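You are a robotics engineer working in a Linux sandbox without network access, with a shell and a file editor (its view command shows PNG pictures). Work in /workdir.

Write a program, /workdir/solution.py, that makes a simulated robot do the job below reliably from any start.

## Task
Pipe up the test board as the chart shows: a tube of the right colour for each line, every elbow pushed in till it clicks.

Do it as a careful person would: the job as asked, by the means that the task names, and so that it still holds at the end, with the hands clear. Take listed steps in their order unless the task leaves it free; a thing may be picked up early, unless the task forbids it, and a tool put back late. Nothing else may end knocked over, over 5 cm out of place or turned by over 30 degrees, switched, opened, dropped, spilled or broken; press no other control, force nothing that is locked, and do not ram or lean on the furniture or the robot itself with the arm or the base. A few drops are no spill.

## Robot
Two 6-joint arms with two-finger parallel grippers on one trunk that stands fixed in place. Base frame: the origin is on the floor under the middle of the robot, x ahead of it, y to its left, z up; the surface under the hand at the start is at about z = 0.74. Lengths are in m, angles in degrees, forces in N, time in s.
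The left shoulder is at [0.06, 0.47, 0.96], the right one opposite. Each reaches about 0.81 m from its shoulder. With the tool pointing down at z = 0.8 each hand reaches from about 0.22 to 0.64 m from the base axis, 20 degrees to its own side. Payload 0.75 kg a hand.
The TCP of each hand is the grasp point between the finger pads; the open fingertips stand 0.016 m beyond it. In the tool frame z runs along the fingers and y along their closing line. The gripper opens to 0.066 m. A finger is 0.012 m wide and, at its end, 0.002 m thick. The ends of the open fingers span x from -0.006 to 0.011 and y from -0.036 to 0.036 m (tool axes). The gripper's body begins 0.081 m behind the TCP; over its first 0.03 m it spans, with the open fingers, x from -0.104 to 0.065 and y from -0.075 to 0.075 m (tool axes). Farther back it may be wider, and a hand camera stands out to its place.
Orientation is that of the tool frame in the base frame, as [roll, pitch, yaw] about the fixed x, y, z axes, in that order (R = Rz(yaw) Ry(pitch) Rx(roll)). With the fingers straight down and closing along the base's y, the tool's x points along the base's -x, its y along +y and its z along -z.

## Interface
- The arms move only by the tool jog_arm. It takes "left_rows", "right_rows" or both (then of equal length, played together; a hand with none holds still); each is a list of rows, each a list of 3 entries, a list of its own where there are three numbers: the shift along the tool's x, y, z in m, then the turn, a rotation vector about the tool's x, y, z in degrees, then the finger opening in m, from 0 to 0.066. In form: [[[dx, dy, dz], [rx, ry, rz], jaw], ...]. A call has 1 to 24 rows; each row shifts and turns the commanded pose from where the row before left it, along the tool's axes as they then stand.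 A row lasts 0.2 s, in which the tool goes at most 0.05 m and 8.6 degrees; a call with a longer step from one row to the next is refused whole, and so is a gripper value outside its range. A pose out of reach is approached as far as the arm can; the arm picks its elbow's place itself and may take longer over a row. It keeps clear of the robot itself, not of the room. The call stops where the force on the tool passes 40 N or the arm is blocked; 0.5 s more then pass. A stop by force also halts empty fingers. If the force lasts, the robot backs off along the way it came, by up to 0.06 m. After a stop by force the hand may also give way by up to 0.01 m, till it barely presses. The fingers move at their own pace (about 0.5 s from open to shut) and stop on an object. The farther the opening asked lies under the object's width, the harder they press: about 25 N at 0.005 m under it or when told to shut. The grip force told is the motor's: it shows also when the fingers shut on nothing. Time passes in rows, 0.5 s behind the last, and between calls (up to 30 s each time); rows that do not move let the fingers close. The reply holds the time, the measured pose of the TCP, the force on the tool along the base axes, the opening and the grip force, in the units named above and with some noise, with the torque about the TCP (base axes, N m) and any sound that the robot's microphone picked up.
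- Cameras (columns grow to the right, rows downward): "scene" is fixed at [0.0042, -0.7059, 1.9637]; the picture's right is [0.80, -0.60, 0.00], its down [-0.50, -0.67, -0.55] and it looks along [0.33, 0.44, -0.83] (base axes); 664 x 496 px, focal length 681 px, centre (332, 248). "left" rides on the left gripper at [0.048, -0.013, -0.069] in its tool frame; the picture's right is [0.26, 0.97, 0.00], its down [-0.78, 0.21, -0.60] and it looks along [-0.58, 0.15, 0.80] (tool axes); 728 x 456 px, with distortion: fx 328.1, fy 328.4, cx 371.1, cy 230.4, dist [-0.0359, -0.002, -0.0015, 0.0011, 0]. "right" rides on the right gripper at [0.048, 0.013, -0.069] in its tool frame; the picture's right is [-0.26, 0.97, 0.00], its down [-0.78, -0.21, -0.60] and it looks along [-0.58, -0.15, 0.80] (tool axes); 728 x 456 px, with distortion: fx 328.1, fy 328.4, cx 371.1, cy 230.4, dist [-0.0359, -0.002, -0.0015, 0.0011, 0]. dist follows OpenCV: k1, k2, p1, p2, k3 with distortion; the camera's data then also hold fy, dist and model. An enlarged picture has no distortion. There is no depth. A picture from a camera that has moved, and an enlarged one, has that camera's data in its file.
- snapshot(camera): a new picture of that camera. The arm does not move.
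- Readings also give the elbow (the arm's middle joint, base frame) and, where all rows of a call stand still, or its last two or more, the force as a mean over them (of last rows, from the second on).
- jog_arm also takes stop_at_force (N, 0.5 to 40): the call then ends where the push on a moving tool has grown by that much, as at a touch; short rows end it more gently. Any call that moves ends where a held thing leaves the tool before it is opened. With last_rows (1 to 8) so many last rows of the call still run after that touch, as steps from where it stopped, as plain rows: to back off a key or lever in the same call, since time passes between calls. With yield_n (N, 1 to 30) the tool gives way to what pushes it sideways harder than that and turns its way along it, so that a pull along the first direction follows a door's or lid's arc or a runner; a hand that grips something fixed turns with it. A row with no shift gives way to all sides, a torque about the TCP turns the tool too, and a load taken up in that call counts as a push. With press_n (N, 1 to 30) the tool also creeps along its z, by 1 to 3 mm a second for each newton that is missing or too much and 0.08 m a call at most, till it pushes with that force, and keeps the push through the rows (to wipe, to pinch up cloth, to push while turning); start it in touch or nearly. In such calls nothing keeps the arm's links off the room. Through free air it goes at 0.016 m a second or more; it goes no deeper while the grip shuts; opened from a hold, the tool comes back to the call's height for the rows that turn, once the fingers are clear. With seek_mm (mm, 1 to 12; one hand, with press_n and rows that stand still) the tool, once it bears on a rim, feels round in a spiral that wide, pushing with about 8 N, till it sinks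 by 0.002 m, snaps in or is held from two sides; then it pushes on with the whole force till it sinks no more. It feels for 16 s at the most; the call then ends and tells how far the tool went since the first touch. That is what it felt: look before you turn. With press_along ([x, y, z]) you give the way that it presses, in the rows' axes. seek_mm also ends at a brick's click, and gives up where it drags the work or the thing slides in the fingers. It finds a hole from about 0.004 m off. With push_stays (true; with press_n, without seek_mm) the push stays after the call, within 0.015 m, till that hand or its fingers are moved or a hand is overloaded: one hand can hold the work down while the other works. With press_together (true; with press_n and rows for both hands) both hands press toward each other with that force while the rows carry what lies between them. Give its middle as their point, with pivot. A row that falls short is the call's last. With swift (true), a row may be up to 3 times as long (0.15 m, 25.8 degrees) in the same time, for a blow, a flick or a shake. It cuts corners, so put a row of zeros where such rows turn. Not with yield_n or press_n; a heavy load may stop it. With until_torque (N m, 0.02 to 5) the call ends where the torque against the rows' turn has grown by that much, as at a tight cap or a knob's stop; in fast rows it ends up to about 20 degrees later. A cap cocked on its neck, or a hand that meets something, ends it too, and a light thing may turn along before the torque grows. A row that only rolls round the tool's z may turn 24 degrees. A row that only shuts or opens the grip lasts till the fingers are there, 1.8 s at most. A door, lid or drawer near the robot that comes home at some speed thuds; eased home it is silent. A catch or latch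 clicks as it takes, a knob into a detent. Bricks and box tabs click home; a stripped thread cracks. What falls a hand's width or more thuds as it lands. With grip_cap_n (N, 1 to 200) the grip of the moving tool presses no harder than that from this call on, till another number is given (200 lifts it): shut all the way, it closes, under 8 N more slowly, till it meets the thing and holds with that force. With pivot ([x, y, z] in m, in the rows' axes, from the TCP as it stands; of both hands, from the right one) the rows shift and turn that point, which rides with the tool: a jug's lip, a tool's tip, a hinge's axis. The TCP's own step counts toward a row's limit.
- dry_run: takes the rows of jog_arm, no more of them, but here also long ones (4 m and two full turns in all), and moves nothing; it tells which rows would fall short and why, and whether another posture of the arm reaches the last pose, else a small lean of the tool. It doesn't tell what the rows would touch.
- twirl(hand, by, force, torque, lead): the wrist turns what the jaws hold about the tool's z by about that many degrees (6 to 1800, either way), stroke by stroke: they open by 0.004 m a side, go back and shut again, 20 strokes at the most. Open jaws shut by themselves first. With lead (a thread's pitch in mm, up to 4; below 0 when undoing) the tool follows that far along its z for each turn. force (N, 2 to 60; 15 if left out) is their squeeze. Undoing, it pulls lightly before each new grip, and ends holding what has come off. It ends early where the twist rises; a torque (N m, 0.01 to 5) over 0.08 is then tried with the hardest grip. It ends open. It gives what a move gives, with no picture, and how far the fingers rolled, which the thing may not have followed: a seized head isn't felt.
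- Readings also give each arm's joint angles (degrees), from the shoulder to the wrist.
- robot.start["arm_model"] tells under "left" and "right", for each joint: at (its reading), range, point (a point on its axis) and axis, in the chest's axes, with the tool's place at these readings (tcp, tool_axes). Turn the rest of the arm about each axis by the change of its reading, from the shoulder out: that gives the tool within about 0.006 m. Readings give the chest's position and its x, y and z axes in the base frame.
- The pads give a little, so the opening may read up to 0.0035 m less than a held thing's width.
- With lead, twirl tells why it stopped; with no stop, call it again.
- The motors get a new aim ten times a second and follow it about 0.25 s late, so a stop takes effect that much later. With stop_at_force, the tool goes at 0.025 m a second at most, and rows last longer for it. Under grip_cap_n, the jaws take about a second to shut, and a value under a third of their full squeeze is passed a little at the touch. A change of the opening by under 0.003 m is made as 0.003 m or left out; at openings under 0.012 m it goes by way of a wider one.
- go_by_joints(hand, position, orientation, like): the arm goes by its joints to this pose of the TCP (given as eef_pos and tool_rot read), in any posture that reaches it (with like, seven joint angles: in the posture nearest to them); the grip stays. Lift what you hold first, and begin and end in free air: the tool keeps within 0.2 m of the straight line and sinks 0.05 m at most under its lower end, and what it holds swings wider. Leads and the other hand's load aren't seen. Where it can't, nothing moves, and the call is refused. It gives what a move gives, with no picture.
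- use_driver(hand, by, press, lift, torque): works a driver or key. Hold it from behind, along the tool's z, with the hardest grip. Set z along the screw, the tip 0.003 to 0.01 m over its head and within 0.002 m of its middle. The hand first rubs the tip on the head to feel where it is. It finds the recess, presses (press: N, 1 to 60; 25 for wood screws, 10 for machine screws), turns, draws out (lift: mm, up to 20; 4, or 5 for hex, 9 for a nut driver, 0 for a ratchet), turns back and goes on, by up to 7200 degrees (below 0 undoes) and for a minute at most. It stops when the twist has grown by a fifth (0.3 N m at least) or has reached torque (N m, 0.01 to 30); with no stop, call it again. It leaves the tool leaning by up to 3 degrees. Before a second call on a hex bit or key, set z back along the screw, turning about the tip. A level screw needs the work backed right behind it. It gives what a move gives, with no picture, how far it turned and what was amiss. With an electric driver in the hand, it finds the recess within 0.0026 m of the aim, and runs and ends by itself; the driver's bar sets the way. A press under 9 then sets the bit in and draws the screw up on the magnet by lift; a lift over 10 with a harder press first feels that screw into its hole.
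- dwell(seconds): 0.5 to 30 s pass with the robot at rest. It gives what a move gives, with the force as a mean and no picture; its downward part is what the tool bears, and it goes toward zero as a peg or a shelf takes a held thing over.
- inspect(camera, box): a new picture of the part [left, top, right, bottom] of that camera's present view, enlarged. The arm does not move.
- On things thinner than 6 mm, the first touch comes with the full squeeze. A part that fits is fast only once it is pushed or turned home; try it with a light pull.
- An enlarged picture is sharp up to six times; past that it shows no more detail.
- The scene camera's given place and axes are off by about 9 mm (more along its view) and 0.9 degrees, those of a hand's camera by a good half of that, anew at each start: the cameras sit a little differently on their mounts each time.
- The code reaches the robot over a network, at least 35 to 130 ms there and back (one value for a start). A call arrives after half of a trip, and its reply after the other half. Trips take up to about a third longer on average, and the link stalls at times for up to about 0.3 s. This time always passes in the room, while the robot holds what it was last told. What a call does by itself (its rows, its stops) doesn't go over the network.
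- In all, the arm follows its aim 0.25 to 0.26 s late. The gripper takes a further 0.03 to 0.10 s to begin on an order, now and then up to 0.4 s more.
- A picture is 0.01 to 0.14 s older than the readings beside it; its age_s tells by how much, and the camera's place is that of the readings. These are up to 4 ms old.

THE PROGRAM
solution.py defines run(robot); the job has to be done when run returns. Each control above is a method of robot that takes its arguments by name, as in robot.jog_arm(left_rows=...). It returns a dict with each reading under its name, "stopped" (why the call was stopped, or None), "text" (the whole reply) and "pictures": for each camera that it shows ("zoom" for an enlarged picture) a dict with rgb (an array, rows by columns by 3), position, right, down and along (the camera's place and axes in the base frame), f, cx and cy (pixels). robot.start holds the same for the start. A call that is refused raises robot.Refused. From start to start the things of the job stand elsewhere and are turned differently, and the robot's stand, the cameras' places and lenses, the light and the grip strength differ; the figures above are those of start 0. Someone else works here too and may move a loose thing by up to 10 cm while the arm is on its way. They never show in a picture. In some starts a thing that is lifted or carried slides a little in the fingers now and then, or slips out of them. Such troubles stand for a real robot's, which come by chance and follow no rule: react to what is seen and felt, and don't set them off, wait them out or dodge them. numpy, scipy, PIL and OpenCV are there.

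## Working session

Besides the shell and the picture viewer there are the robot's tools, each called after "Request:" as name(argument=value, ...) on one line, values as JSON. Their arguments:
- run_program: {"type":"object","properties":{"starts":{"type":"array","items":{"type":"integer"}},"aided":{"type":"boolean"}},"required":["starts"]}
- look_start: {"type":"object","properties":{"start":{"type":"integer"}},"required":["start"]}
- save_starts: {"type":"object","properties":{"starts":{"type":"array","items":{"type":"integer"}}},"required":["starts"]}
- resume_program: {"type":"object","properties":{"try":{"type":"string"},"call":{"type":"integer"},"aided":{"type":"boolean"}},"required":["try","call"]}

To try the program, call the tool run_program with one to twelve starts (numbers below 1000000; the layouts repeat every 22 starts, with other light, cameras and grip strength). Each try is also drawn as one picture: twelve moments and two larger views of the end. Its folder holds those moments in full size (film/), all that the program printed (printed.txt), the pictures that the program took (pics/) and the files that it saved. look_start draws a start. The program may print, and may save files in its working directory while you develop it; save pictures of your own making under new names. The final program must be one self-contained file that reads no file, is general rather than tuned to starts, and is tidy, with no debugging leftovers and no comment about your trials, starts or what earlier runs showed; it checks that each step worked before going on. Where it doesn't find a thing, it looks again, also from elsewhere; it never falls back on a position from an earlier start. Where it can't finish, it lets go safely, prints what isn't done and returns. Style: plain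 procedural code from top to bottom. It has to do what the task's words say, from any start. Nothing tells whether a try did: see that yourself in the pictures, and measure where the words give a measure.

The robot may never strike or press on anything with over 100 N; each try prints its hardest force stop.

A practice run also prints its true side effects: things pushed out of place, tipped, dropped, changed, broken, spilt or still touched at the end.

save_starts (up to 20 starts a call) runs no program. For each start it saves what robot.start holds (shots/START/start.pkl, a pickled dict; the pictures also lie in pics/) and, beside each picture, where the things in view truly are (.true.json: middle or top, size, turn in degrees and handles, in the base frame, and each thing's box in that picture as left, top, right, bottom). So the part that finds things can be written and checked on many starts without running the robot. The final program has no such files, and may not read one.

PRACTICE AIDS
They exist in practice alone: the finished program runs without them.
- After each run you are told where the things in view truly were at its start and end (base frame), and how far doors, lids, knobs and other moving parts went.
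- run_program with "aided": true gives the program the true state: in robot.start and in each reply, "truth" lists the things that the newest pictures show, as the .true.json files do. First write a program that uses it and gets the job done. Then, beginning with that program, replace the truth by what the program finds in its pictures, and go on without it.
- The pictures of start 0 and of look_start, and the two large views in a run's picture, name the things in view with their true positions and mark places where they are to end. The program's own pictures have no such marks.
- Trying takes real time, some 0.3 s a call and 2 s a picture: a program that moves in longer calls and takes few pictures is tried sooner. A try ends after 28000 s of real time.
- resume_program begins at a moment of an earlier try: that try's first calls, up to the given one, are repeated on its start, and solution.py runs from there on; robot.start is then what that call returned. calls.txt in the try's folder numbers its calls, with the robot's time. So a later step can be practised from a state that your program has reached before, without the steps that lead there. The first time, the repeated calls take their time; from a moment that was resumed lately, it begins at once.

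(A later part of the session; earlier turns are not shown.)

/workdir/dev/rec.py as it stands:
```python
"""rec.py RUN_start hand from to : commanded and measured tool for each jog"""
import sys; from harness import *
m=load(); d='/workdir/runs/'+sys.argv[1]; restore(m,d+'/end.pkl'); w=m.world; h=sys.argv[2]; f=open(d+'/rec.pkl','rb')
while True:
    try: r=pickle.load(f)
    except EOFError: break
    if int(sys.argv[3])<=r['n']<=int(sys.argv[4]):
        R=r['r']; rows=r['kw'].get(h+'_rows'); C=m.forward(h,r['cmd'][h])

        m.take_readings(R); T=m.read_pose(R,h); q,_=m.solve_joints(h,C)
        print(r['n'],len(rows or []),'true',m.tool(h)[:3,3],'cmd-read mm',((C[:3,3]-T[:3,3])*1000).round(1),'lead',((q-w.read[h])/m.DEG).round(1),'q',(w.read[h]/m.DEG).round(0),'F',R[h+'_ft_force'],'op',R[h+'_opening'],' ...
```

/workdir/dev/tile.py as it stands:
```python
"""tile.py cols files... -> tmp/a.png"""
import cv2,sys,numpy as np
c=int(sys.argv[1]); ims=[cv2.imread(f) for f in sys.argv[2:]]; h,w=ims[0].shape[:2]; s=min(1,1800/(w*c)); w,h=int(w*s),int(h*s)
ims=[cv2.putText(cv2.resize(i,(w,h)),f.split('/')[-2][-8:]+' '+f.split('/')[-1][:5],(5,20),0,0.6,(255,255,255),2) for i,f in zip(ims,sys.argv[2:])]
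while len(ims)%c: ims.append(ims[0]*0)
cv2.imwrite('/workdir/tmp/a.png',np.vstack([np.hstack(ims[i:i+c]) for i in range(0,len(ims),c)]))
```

```bash
cd /workdir && dev/py dev/rec.py 051_start72 right 883 893; dev/py dev/rec.py 051_start72 left 883 893;  dev/py dev/rec.py 051_start74 right 810 820; dev/py dev/rec.py 051_start74 left 810 820; python3 dev/tile.py 3 runs/051_start72/pics/889_left.png runs/051_start72/pics/891_left.png runs/051_start72/pics/894_left.png runs/051_start72/n0887_refit.jpg runs/051_start72/n0892_refit.jpg runs/051_start74/n0815_refit.jpg
```

```text
883 0 true [ 0.3391 -0.1018  0.8683] cmd-read mm [1.6 0.  5.3] lead [-0.3 -0.7  0.2  0.4 -0.1 -0.2] q [  39.   32.   88.   37.   71. -123.] F [-1.7, -2.5, 0.7] op 0.0046 
884 0 true [ 0.339  -0.1019  0.8683] cmd-read mm [1.7 0.1 5.3] lead [-0.3 -0.7  0.2  0.5 -0.2 -0.3] q [  39.   32.   88.   37.   72. -123.] F [-0.5, -0.9, 1.4] op 0.0046 
885 0 true [ 0.339  -0.1019  0.8682] cmd-read mm [1.7 0.1 5.4] lead [-0.3 -0.7  0.2  0.5 -0.2 -0.2] q [  39.   32.   88.   37.   72. -123.] F [-2.5, -0.3, 0.9] op 0.0046 
888 24 true [ 0.317  -0.0085  0.9045] cmd-read mm [-2.4  3.2 18.4] lead [ 0.4 -2.   0.   0.4  0.2  0.1] q [ 47.  25. 111. 101.  42.  -6.] F [10.4, 9.2, -7.7] op 0.0046 
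889 24 true [0.2745 0.087  0.9333] cmd-read mm [3.2 2.7 6.9] lead [-0.2 -0.  -0.7  0.1  0.6  0.3] q [ 65.  27. 106. 151.  27. 102.] F [-1.4, -1.8, 4.7] op 0.0046 
890 2 true [0.269  0.0936 0.9338] cmd-read mm [3.  4.5 9.4] lead [-0.1 -0.  -1.1  0.2  0.4  0. ] q [ 65.  29. 105. 148.  33. 103.] F [-5.2, -9.4, 3.7] op 0.0046 
893 0 true [0.2693 0.094  0.9343] cmd-read mm [2.7 4.1 8.9] lead [-0.1 -0.  -1.   0.3  0.5 -0. ] q [ 65.  29. 105. 148.  33. 103.] F [-4.7, -7.1, 3.1] op 0.0046 
883 5 true [0.3694 0.0172 0.8438] cmd-read mm [ 4.6 -7.1 22. ] lead [-0.1 -1.7 -0.9 -0.3  0.1  0.2] q [ 67.  34.  93. -56.  39.  89.] F [1.6, -2.4, -8.5] op 0.0266 
884 2 true [0.3699 0.0175 0.8444] cmd-read mm [ 4.1 -7.4 21.4] lead [-0.1 -1.7 -0.9 -0.4 -0.1  0.3] q [ 67.  34.  93. -56.  39.  89.] F [0.9, -1.4, -6.3] op 0.0315 
885 5 true [ 0.275  -0.06    0.8912] cmd-read mm [-1.1 -7.7 24. ] lead [ 0.3 -1.7 -1.  -0.3  0.1  0.2] q [ 79.  31.  94. -70.  36.  86.] F [-0.2, -3.7, -7.0] op 0.0315 
888 24 true [0.3053 0.0511 0.9313] cmd-read mm [ 0.2  0.5 15.2] lead [-0.2 -2.   0.3  0.3 -0.1 -0.1] q [57. 17. 95.  9. 51. 47.] F [7.0, -12.7, -3.0] op 0.0315 
889 24 true [0.3283 0.1545 0.9569] cmd-read mm [ 2.6 -1.   4.1] lead [-0.1 -0.3 -0.5  0.2  0.1 -0.6] q [ 24.  18. 111.  67.  78.   1.] F [-8.7, 3.3, 0.9] op 0.0315 
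890 2 true [0.3261 0.156  0.9517] cmd-read mm [ 2.4 -1.3  4.6] lead [ 0.  -0.2 -0.8 -0.   0.3 -0.3] q [ 24.  22. 106.  63.  84.  -4.] F [-9.5, 3.4, 1.7] op 0.0315 
893 4 true [0.3068 0.1276 0.9396] cmd-read mm [ 0.3 -1.4  3. ] lead [ 0.1 -0.3 -0.   0.5 -0.  -0.3] q [ 29.  22. 107.  65.  79.  -7.] F [0.4, -0.1, 3.6] op 0.0315 
811 21 true [0.3177 0.0068 0.9273] cmd-read mm [-38.5  27.9  27.4] lead [ 4.8 -1.2 -1.7  2.   1.1  1.3] q [ 44.  31.  94.  81.  57. 143.] F [-1.4, -16.5, -7.1] op 0.0045 
814 0 true [0.3156 0.0085 0.928 ] cmd-read mm [-36.4  26.2  26.7] lead [ 4.5 -1.3 -1.5  1.9  1.1  1. ] q [ 44.  31.  94.  82.  57. 143.] F [-0.4, -14.2, -6.8] op 0.0045 
816 0 true [0.3151 0.0093 0.9281] cmd-read mm [-35.9  25.3  26.6] lead [ 4.4 -1.3 -1.4  1.9  1.1  0.9] q [ 44.  31.  94.  82.  57. 143.] F [-0.1, -12.3, -8.0] op 0.0045 
817 0 true [0.3152 0.0095 0.9282] cmd-read mm [-36.   25.1  26.5] lead [ 4.4 -1.4 -1.4  1.9  1.1  0.9] q [ 44.  31.  94.  82.  57. 143.] F [0.3, -14.3, -6.8] op 0.0045 
818 2 true [0.3085 0.0138 0.9307] cmd-read mm [-29.3  20.8  23.9] lead [ 3.7 -1.4 -1.2  1.2  0.5 -0.2] q [ 45.  31.  94.  82.  58. 144.] F [0.4, -10.8, -4.8] op 0.0198 
819 6 true [ 0.3262 -0.0273  0.9513] cmd-read mm [ 0.  -0.9 16.4] lead [-0.1 -1.8 -0.   0.   0.3  0.5] q [ 39.  27.  97.  79.  63. 145.] F [10.6, 9.7, -5.3] op 0.0186 
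820 17 true [ 0.4422 -0.0996  0.8799] cmd-read mm [ 2.3 -0.3  4.3] lead [-0.1 -0.4 -0.1  0.3 -0.2 -0. ] q [ 32.  26. 107.  90.  31. 131.] F [-0.3, -0.7, 2.7] op 0.0186 
811 21 true [0.2977 0.1201 0.9544] cmd-read mm [0.1 0.1 8.8] lead [-0.1 -1.2  0.   0.2  0.2 -0.3] q [ 31.  14. 129.  94.  69. -31.] F [7.7, -6.3, -7.3] op 0.0307 
814 7 true [0.3344 0.0587 0.9232] cmd-read mm [ 2.5 -3.3  7.4] lead [ 0.1 -0.2 -0.9  0.3  0.5  0.4] q [ 35.  28. 114. 100.  69. -28.] F [-7.6, 6.0, 4.1] op 0.0307 
816 3 true [0.3323 0.0468 0.9198] cmd-read mm [ 2.5 -3.8  6.3] lead [ 0.2 -0.3 -0.8  0.4 -0.1 -0.2] q [ 37.  30. 113. 101.  68. -28.] F [-7.4, 7.1, 3.5] op 0.0307 
817 2 true [0.3326 0.0465 0.919 ] cmd-read mm [ 2.2 -3.5  7.1] lead [ 0.2 -0.4 -0.6  0.5 -0.1 -0.3] q [ 37.  30. 112. 101.  68. -28.] F [-8.2, 7.5, 4.1] op 0.0115 
818 0 true [0.3265 0.0436 0.9201] cmd-read mm [ 8.3 -0.9  6. ] lead [-0.4 -0.4 -0.6  0.6 -0.6 -0.2] q [ 38.  30. 112. 101.  69. -28.] F [-8.1, 8.5, 5.4] op 0.0115 
819 0 true [0.3306 0.0446 0.9198] cmd-read mm [ 4.2 -1.7  6.3] lead [-0.1 -0.4 -0.6  0.4 -0.1 -0.3] q [ 37.  30. 112. 101.  68. -28.] F [-6.9, 5.3, 3.4] op 0.0115 
820 17 true [0.4526 0.0098 0.8493] cmd-read mm [ 4.  -5.8 10.6] lead [ 0.2 -0.4 -1.1 -0.5 -0.3  0.4] q [ 48.  40.  76.   7.  38. -26.] F [-10.0, 11.3, 2.0] op 0.0115 
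```

View /workdir/tmp/a.png

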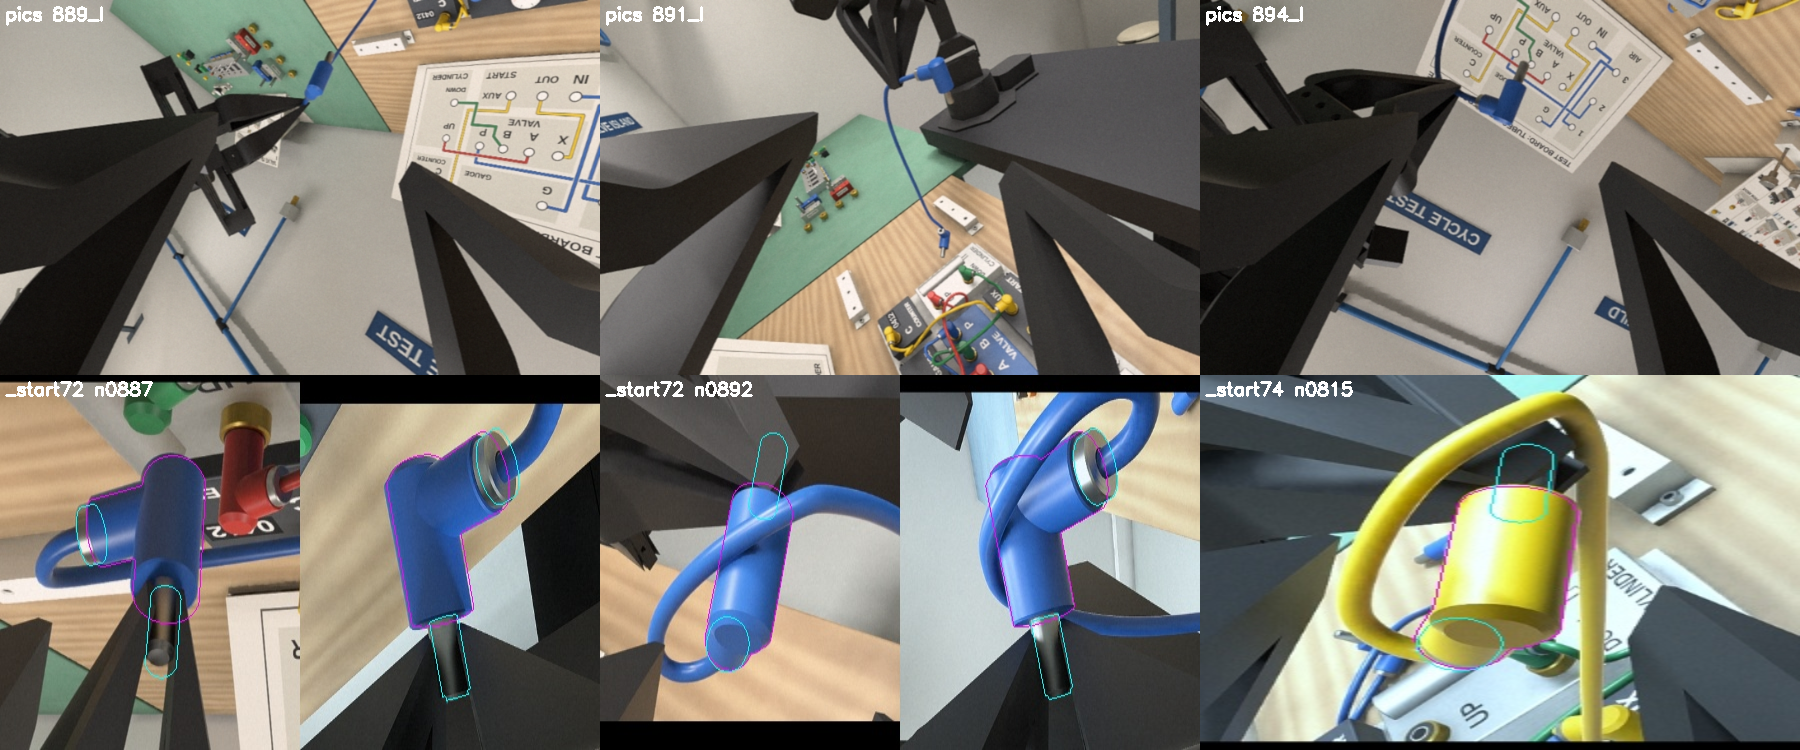

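```bash
cd /workdir && cat src/c_camera.py src/d_board.py src/e_elbow.py
```

```text
# ---------------------------------------------------------------- pictures

def nominal_mount(hand):
    side = SIDE[hand]
    right = unit(np.array([-0.2558 * side, 0.9667, 0.0]))
    along = unit(np.array([-0.5769, -0.1527 * side, 0.8024]))
    return frame(np.column_stack([right, np.cross(along, right), along]),
                 [0.0478, 0.01265 * side, -0.06935])


def given_pose(picture):
    u, _, v = np.linalg.svd(np.column_stack([picture["right"], picture["down"], picture["along"]]))
    return frame(u @ v, picture["position"])


def camera_at(hand, q):
    return forward(hand, q) @ world.mount[hand]


def make_view(hand, picture):
    given = shifted(given_pose(picture), -world.camera_bias[hand])
    world.read[hand] = joints_for_reading(hand, world.read[hand], given @ inverse(nominal_mount(hand)))
    fingers = [[part[:FINGER_BALLS] for part in arm_balls(side, joints(side))] for side in HANDS]
    return Record(hand=hand, rgb=picture["rgb"], read=world.read[hand], pose=camera_at(hand, joints(hand)),
                  fingers=[np.concatenate(parts) for parts in zip(*fingers)],
                  focal=np.array([picture["f"], picture.get("fy", picture["f"])]),
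                  centre=np.array([picture["cx"], picture["cy"]]), dist=picture.get("dist"))


def project(view, points, pose=None):
    """Pixels of points in a view; `pose` puts the camera elsewhere."""
    local = place(inverse(view.pose if pose is None else pose), points)
    xy = local[..., :2] / np.maximum(local[..., 2:], 1e-3)
    if view.dist is not None:
        k1, k2, p1, p2, k3 = view.dist
        x, y = xy[..., 0], xy[..., 1]
        r = np.minimum(x * x + y * y, 3)
        gain = 1 + r * (k1 + r * (k2 + r * k3))
        xy = np.stack([x * gain + 2 * p1 * x * y + p2 * (r + 2 * x * x),
                       y * gain + p1 * (r + 2 * y * y) + 2 * p2 * x * y], axis=-1)
    return xy * view.focal + view.centre


def rays(view, pixels):
    xy = (np.asarray(pixels, float).reshape(-1, 2) - view.centre) / view.focal
    if view.dist is not None and len(xy):
        xy = cv2.undistortPoints(xy[:, None], np.eye(3), np.asarray(view.dist, float))[:, 0]
    return unit(np.column_stack([xy, np.ones(len(xy))]) @ view.pose[:3, :3].T)


def in_picture(view, pixels, border=0):
    size = np.array(view.rgb.shape[1::-1])
    return np.all((pixels >= border) & (pixels <= size - 1 - border), axis=-1)


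def is_hidden(eyes, points, balls):
    """Whether balls stand between each eye and each point."""
    sights, middles = (np.float32(spots - eyes[..., None, :]) for spots in (points, balls[0]))
    ahead = unit(sights) @ np.swapaxes(middles, -1, -2)
    along = np.clip(ahead, 0, length(sights)[..., None])
    return np.any((middles ** 2).sum(-1)[..., None, :] + along * (along - 2 * ahead) < (balls[1] + 0.0012) ** 2, axis=-1)


def come_to_rest():
    """Pictures are older than their readings, so let the last move die away before taking one."""
    if not world.still:
        time.sleep(0.5)
        world.still = True


def snapshot(hand):
    come_to_rest()
    return make_view(hand, listen(world.robot.snapshot(camera=hand))["pictures"][hand])


def close_up(hand, point, radius):
    """An enlarged picture of what lies within `radius` of a point; None if it is out of view."""
    lens, camera = world.lens[hand], camera_at(hand, joints(hand))
    depth = place(inverse(camera), point)[2]
    size = np.array(lens.rgb.shape[1::-1])
    middle = project(lens, point, camera)
    if depth < 0.02 or not in_picture(lens, middle, 2):
        return None
    half = size * np.clip(radius * lens.focal[0] / depth / size[1], 1 / 12, 1 / 2)
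    middle = np.clip(middle, half, size - half)
    box = np.concatenate([middle - half, middle + half]).round().astype(int).tolist()
    come_to_rest()
    return make_view(hand, listen(world.robot.inspect(camera=hand, box=box))["pictures"]["zoom"])


def flatten(view, plane, xs, ys, image=None):
    """The picture as it lies on the x-y plane of the frame `plane`."""
    grid = np.stack([*np.meshgrid(xs, ys), np.zeros((len(ys), len(xs)))], axis=-1)
    pixels = project(view, place(plane, grid)).astype(np.float32)
    return cv2.remap(view.rgb if image is None else image, pixels[..., 0], pixels[..., 1], cv2.INTER_LINEAR)


# ---------------------------------------------------------------- the board, and calibration on it

# The ports' mouths in the board's frame: x to the right, y away from the robot.
PORTS = {name: np.array([x, y, 0]) / 1000 for name, (x, y) in {
    "1": (-109, 48), "2": (-109, -10), "3": (-109, -68), "G": (-49, 70), "C": (105, 74),
    "X": (-49, 0), "A": (-16, 0), "B": (17, 0), "P": (50, 0), "UP": (105, -6),
    "IN": (-49, -78), "OUT": (-13, -78), "AUX": (25, -78), "DOWN": (105, -66)}.items()}
PORT_POINTS = np.array(list(PORTS.values()))
CHART_POINTS = 1.17 * PORT_POINTS  # the chart is an enlarged plan of the board
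BLUE_VALVE = np.array(list(itertools.product((-71, 67), (-48, 21), (-26, -5)))) / 1000  # its corners
VALVE_PORTS = "X", "A", "B", "P"  # where a blue elbow is hard to see, should it have to be taken again


def mouth(port):
    return place(world.board, PORTS[port])


def chart_pose(board, spots):
    """The plane of a chart that stands at x, y from its usual place behind the board, and is turned by z."""
    foot = frame(turn(2, spots[..., 2]), spots * FLAT + [0, 0.2, -PORT_HEIGHT])
    return board @ foot @ frame(turn(0, 60 * DEG)) @ frame(origin=(0, 0.161, 0))


def find_rings(view, plane, half_x, half_y, step=0.0007):
    """Middles of the rings on a plane, told by their concentric edges."""
    xs, ys = np.arange(-half_x, half_x, step), np.arange(-half_y, half_y, step)
    image = cv2.GaussianBlur(flatten(view, plane, xs, ys).astype(np.float32), (0, 0), 0.6)
    dx, dy = cv2.Sobel(image, -1, 1, 0) / 8, cv2.Sobel(image, -1, 0, 1) / 8
    ones = np.ones(3, np.float32)
    xx, yy, xy = (dx * dx) @ ones, (dy * dy) @ ones, (dx * dy) @ ones
    power = xx + yy + 0.5 * cv2.GaussianBlur(xx + yy, (0, 0), 0.002 / step) + 6
    reach = int(0.009 / step)
    y, x = np.mgrid[-reach:reach + 1, -reach:reach + 1] * step * 1000
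    radius, bearing = np.hypot(x, y), np.arctan2(y, x)
    weight = ((radius > 2.3) & (radius < 7.5)) / np.maximum(radius, 1)
    weight /= weight.sum()
    score = (cv2.filter2D((xx - yy) / power, -1, weight * np.cos(2 * bearing))
             + cv2.filter2D(2 * xy / power, -1, weight * np.sin(2 * bearing)))
    peak = (score == cv2.dilate(score, np.ones((reach, reach)))) & (score > 0.28)
    i, j = np.nonzero(peak[1:-1, 1:-1])
    i, j = i + 1, j + 1
    across = (score[i, j + 1] - score[i, j - 1]) / (4 * score[i, j] - 2 * score[i, j + 1] - 2 * score[i, j - 1] + 1e-9)
    along = (score[i + 1, j] - score[i - 1, j]) / (4 * score[i, j] - 2 * score[i + 1, j] - 2 * score[i - 1, j] + 1e-9)
    return np.column_stack([xs[j] + across * step, ys[i] + along * step, np.zeros(len(i))])


def match_ports(rings, max_shift, max_turn):
    """The best way to lay the ports over the rings: port numbers and ring numbers."""
    best, pairs = 0, np.zeros((2, 0), int)
    for angle in np.arange(-max_turn, max_turn + 1, 2) * DEG:
        for scale in (0.92, 0.96, 1, 1.04, 1.08):
            ports = scale * PORT_POINTS @ turn(2, angle).T
            shifts = (rings[:, None] - ports).reshape(-1, 3)
            shifts = shifts[length(shifts) < max_shift]
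            if len(shifts):
                gaps = length((ports + shifts[:, None])[:, :, None] - rings)
                score = np.maximum(0, 1 - (gaps.min(axis=2) / 0.007) ** 2).sum(axis=1)
                if score.max() > best:
                    best, gaps = score.max(), gaps[score.argmax()]
                    found = np.nonzero(gaps.min(axis=1) < 0.007)[0]
                    pairs = found, gaps[found].argmin(axis=1)
    return pairs


def sighting(view, thing, points, pixels):
    """A record that a view shows points of the board or the chart at these pixels."""
    return Record(hand=view.hand, read=view.read, lens=Record(focal=view.focal, centre=view.centre, dist=view.dist),
                  thing=thing, points=points, pixels=pixels)


def sight_ports(view, max_shift, max_turn):
    rings = find_rings(view, world.board, 0.125 + max_shift, 0.1 + max_shift)
    ports, found = match_ports(rings, max_shift, max_turn)
    return sighting(view, "board", PORT_POINTS[ports], project(view, place(world.board, rings[found])))


def fit_calibration():
    """Fit the poses of board and chart, the joints' zero errors and the cameras' seats to all sightings."""
    arm_spread = [1 * DEG, 0.6 * DEG, 0.8 * DEG, 2.5 * DEG, 2 * DEG, 2.5 * DEG] + [0.4 * DEG] * 3 + [0.005] * 3
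    spreads = np.array([0.3, 0.1, 0.1, 0.0007] + 2 * arm_spread + [0.1, 0.1, 0.3])

    def unpack(x):
        board = frame(turn(2, x[..., 0] - np.pi / 2), x[..., 1:4] + [0.46, -0.03, TABLE_Z + PORT_HEIGHT])
        arms = {hand: (x[..., at:at + 6], nominal_mount(hand) @ nudge(x[..., at + 6:at + 12])) for hand, at in zip(HANDS, (4, 16))}
        return {"board": board, "chart": chart_pose(board, x[..., 28:])}, arms

    def errors(x):
        things, arms = unpack(x)
        return np.concatenate([
            project(seen.lens, place(things[seen.thing], seen.points),
                    forward(seen.hand, seen.read + arms[seen.hand][0]) @ arms[seen.hand][1]) - seen.pixels
            for seen in world.sightings], axis=1).reshape(len(x), -1)

    for slack in (30, 10, 3, 1.5, 1, 1, 1):
        world.calibration = improve(world.calibration, errors, slack, (0.5 / spreads) ** 2)[0]
    things, arms = unpack(world.calibration)
    world.board, world.chart = things["board"], things["chart"]
    for hand in HANDS:
        world.offset[hand], world.mount[hand] = arms[hand]
    return np.median(np.abs(errors(world.calibration[None])))


def aim_camera(hand, point, distance, tilt, heading, roll, ahead=0.3, aside=0):
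    """Tool pose(s) from which the hand's camera sees `point` ahead of the fingertips."""
    pose = tool_pose(np.zeros(3), tilt, heading, roll)
    camera = pose @ world.mount[hand]
    sight = unit(camera[..., :3, 2] - ahead * camera[..., :3, 1] + aside * camera[..., :3, 0])
    return shifted(pose, point - np.asarray(distance)[..., None] * sight - camera[..., :3, 3])


def outward(hand, point):
    """The heading from a hand's shoulder to a point."""
    return np.arctan2(*(point - world.shoulder[hand])[1::-1])


def calibration_postures(hand, count):
    """Postures that look at the board and differ as much as they can in the wrist."""
    draw = np.random.default_rng(0).uniform
    middle = world.board[:3, 3]
    poses = aim_camera(hand, middle, draw(0.24, 0.36, 1500), draw(0, 55, 1500) * DEG,
                       outward(hand, middle) + draw(-100, 100, 1500) * DEG, draw(-np.pi, np.pi, 1500))
    q, margin = solve_joints(hand, poses)
    sight = unit(middle - (poses @ world.mount[hand])[:, :3, 3])
    q = q[(margin > 10 * DEG) & (sight[:, 2] < -0.72) & (poses[:, 2, 3] > 0.93) & (poses[:, 0, 3] < middle[0] + 0.03)]
    chosen = [q[np.argmin(length(q[:, 3:] - [0, 70 * DEG, 0]))]]
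    while len(chosen) < count:
        gaps = length((q[:, None] - chosen) * [2, 2, 2, 1.3, 1.3, 0.6]).min(axis=1)
        chosen.append(q[gaps.argmax()])
    return sorted(chosen, key=lambda angles: angles[5])


def calibrate():
    """Find the board and learn from its ports how far the arms' readings are off."""
    world.sightings = []
    for hand in HANDS:
        park(OTHER[hand])
        for dx, dy in ((0, 0), (0, 0.07), (0, -0.07), (-0.06, 0), (0.06, 0)):
            middle = world.board[:3, 3] + [dx, dy, 0]
            travel(hand, aim_camera(hand, middle, 0.33, 42 * DEG, outward(hand, middle), SIDE[hand] * 150 * DEG))
            seen = sight_ports(snapshot(hand), 0.14, 26)
            if len(seen.points) >= 10:
                break
        else:
            raise Setback("the board was not found")
        world.sightings.append(seen)
        error, postures = fit_calibration(), calibration_postures(hand, 9)
        for number, q in enumerate(postures if joints(hand)[5] < 0 else postures[::-1]):
            travel(hand, forward(hand, q))
            seen = sight_ports(snapshot(hand), 0.04 if number < 4 else 0.02, 8)
            if len(seen.points) >= 7:
                world.sightings.append(seen)
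                error = fit_calibration()
        note("calibrated", hand, error)
        if sum(seen.hand == hand for seen in world.sightings) < 6 or error > 0.7:
            raise Setback("the arms could not be calibrated on the board")


# ---------------------------------------------------------------- seeing elbows

# A pixel's tint is its greenness and its yellowness. For each colour, the straight borders in that
# plane: weights of the two and an offset, scaled to give about 1 on the pure colour.
COLOURS = {"red": [(-4.6, 0, -0.15)], "yellow": [(5.2, 2.3, -0.62), (-7, 7, -0.3)],
           "green": [(3.4, 0, -0.33), (5, -5, 0.5)], "blue": [(0, -2.6, 0)]}
# An elbow's frame has z along the stem and x along the arm. Its parts: axis, from, to, radius.
PLASTIC = [(2, -0.0057, 0.0166, 0.0065), (2, -0.007, 0.017, 0.0053), (0, 0, 0.0165, 0.0055)]
STEEL = [(2, 0.017, 0.0292, 0.003), (2, 0.029, 0.030, 0.0024), (0, 0.0165, 0.019, 0.0048)]
COLOURED = [(2, -0.0063, 0.0165, 0.0062), (0, 0, 0.0163, 0.0053), (0, 0.019, 0.026, 0.002)]
STEM_TIP = np.array([0, 0, 0.030])
BULK = np.array([0.0032, 0, 0.004])  # the middle of its plastic
SEATED = 0.0134  # how far the stem goes into a port


def seat_of(port):
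    """Where the origin of an elbow is that sits in a port."""
    return mouth(port) + (STEM_TIP[2] - SEATED) * UP


def softened(view):
    return cv2.GaussianBlur(view.rgb.astype(np.float32), (0, 0), 0.7)


def colour_strength(view, colour):
    red, green, blue = cv2.split(softened(view))
    bright = np.maximum(np.maximum(np.maximum(red, green), blue) + 20, 50 if colour == "green" else 80)
    greenness, yellowness = (green - 0.59 * red - 0.41 * blue) / bright, (0.5 * (red + green) - blue) / bright
    return np.min([a * greenness + b * yellowness + c for a, b, c in COLOURS[colour]], axis=0)


def stands_out(strength, least):
    """Where a colour is strong, up to the middle of its blurred edges."""
    low, high = cv2.erode(strength, np.ones((7, 7))), cv2.dilate(strength, np.ones((7, 7)))
    return (low > 0.7 * least) & (high > least) | (strength > np.clip((low + high) / 2, least, 0.7))


def has_colour(view, colour):
    """Where a picture has a colour, with the gleams and shades between such parts."""
    strength, size = colour_strength(view, colour), 2 * int(view.focal[0] / 90) + 1
    mask = stands_out(strength, 0.46)
    return mask | (cv2.morphologyEx(np.uint8(mask), cv2.MORPH_CLOSE, np.ones((size, size))) > 0) & (strength > 0.2)


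def depth_in(mask):
    """For each pixel, how far it lies inside a mask; negative outside."""
    mask = cv2.morphologyEx(mask.astype(np.uint8), cv2.MORPH_CLOSE, np.ones((3, 3)))
    return cv2.distanceTransform(mask, cv2.DIST_L2, 5) - cv2.distanceTransform(1 - mask, cv2.DIST_L2, 5)


def sample(image, pixels):
    spots = np.float32(pixels).reshape(-1, 2)
    rows = len(spots) // 1000 + 1
    spots = np.resize(spots, (rows, 1000, 2))
    values = cv2.remap(image, spots, None, cv2.INTER_LINEAR, borderMode=cv2.BORDER_REPLICATE)
    return values.reshape(rows * 1000, -1)[:pixels.size // 2].reshape(pixels.shape[:-1] + image.shape[2:])


def pixel_size(view, points):
    return place(inverse(view.pose), points)[..., 2] / view.focal[0]


def ray_gaps(view, elbows, directions, parts):
    """By how much each ray of a view misses the parts of the elbow(s); negative if it hits."""
    source = np.float32(place(inverse(elbows), view.pose[:3, 3]))[..., None]
    ray = np.float32(np.swapaxes(elbows[..., :3, :3], -1, -2)) @ np.float32(directions.T)
    gaps = []
    for axis, low, high, radius in parts:
        (o, p, q), (a, b, c) = ([v[..., (axis + k) % 3, :] for k in range(3)] for v in (source, ray))
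        across = np.sqrt(b * b + c * c) + 1e-6
        side = np.abs(p * c - q * b) / across
        end = (np.abs(o - a * (p * b + q * c) / across ** 2 - (low + high) / 2) - (high - low) / 2) * across
        squash = np.abs(a) + 0.02
        cap = np.maximum(end, 0) / squash
        rim = np.sqrt(cap * cap + side * side) + 1e-9
        gaps.append(np.maximum((rim - radius) * rim / np.sqrt((cap / squash) ** 2 + side * side + 1e-18),
                               np.minimum(end - squash * radius, 0) - np.maximum(rim - radius, 0)))
    return np.min(gaps, axis=0)


def match_elbow(views, colour, guesses, expected=None, stiffness=(8, 1e5)):
    """Of many guesses at an elbow's pose, the one that grows into the best match with the pictures."""
    middle = place(guesses, BULK).mean(axis=0)
    radius = max(0.024, 0.015 + length(place(guesses, BULK) - middle).max())
    disc = lattice(0, (radius, radius), 0.0018).reshape(-1, 2)
    disc = disc[length(disc) < radius]
    patches = []
    for view in views:
        scale = pixel_size(view, middle)
        pixels = project(view, middle) + disc / scale
        pixels = pixels[in_picture(view, pixels)]
        source, directions = view.pose[:3, 3], rays(view, pixels)
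        gaps = -scale * sample(depth_in(has_colour(view, colour)), pixels)
        weight = np.where(sample(softened(view), pixels).max(axis=-1) > 64, 1, 0.3 * (expected is None))
        weight[is_hidden(source, source + length(middle - source) * directions, view.fingers)] = 0
        patches.append((view, directions, gaps, np.where(gaps < 0, 1, weight)))

    for blur, keep in zip([0.003] * 4 + [0.002] * 2 + [0.0012] * 3, (96, 48, 24, 16, 12, 8, 6, 4, 1)):
        origin = guesses if expected is None else expected

        def errors(x):
            poses = origin[..., None, :, :] @ nudge(x)
            return np.concatenate([
                weight * (np.tanh(ray_gaps(view, poses, directions, COLOURED) / blur) - np.tanh(gaps / blur))
                for view, directions, gaps, weight in patches], axis=-1)
        x, cost = improve(nudge_between(origin, guesses), errors, 1.0, np.repeat(stiffness, 3))
        guesses = (origin @ nudge(x))[np.argsort(cost)[:keep]]
    return guesses[0]


def skin(parts):
    """Points all over the parts' round faces."""
    angle = np.arange(0, 360, 10) * DEG
    return np.concatenate([np.roll(np.column_stack([np.full(36, at), radius * np.cos(angle), radius * np.sin(angle)]), axis, axis=1)
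                           for axis, low, high, radius in parts for at in np.linspace(low, high, int((high - low) / 0.001) + 1)])


def find_edges(view, elbow, colour, reach):
    """Rays through the picture's edges near the outline of an elbow, and how many there could have been."""
    points = np.vstack([skin(PLASTIC), skin(STEEL)])
    pixels = project(view, place(elbow, points))
    gap, right, down = (ray_gaps(view, elbow, rays(view, pixels + step), PLASTIC + STEEL) for step in ((0, 0), (1, 0), (0, 1)))
    outer = (gap > -0.00004) & in_picture(view, pixels, 2)
    rim = place(elbow, points[outer])
    outer[outer] = ~is_hidden(view.pose[:3, 3], rim, view.fingers) & (room_distance(rim) > 0.003)
    plastic = (np.arange(len(points)) < len(skin(PLASTIC)))[outer]
    normals = unit(np.column_stack([right - gap, down - gap])[outer]) / pixel_size(view, elbow[:3, 3])
    offsets = np.linspace(-reach, reach, 25)

    def profile(image, shift):
        return sample(image, pixels[outer][:, None] + (offsets + shift)[:, None] * normals[:, None])

    image, mask = cv2.GaussianBlur(view.rgb.astype(np.float32), (0, 0), 0.8), np.float32(has_colour(view, colour))
    contrast = length(profile(image, 0.0002) - profile(image, -0.0002))
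    inside = np.maximum(profile(mask, -0.001), profile(mask, -0.002))
    contrast *= np.where(plastic[:, None], inside * (1 - profile(mask, 0.0005)), 1 - inside)
    best = (contrast * np.exp(-0.5 * (offsets / reach) ** 2)).argmax(axis=1)
    found = (contrast.max(axis=1) > 12) & (best > 0) & (best < 24)
    return rays(view, (pixels[outer] + offsets[best, None] * normals)[found]), len(found)


def sharpen_elbow(views, colour, elbow, expected=None):
    """An elbow's pose fitted to the edges in the pictures, and the share of its outline that fits.

    Each view may show it a little shifted, so that errors in the cameras' places do not turn it."""
    origin = elbow if expected is None else expected
    x = np.append(nudge_between(origin, elbow), np.zeros(3 * len(views)))
    stiffness = np.repeat([1e-5, 0.05] + [3] * len(views), 3)

    def as_seen(x):
        return [shifted(origin @ nudge(x), shift) for shift in np.split(x[..., 6:], len(views), axis=-1)]

    def errors(x):
        return np.concatenate([ray_gaps(view, poses, directions, PLASTIC + STEEL)
                               for view, poses, (directions, _) in zip(views, as_seen(x), edges)], axis=-1)

    for reach in (0.003, 0.002, 0.0015, 0.001, 0.0007):
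        edges = [find_edges(view, pose, colour, reach) for view, pose in zip(views, as_seen(x))]
        for _ in range(3):
            x = improve(x, errors, reach / 4, stiffness)[0]
    return origin @ nudge(x), np.sum(np.abs(errors(x)) < 0.0004) / max(sum(count for _, count in edges), 50)


def any_way_round(middle):
    """Guesses at the pose of an elbow of which only the place is known."""
    rot = Rotation.random(200, random_state=0).as_matrix()
    return frame(rot, middle - rot @ BULK)
```

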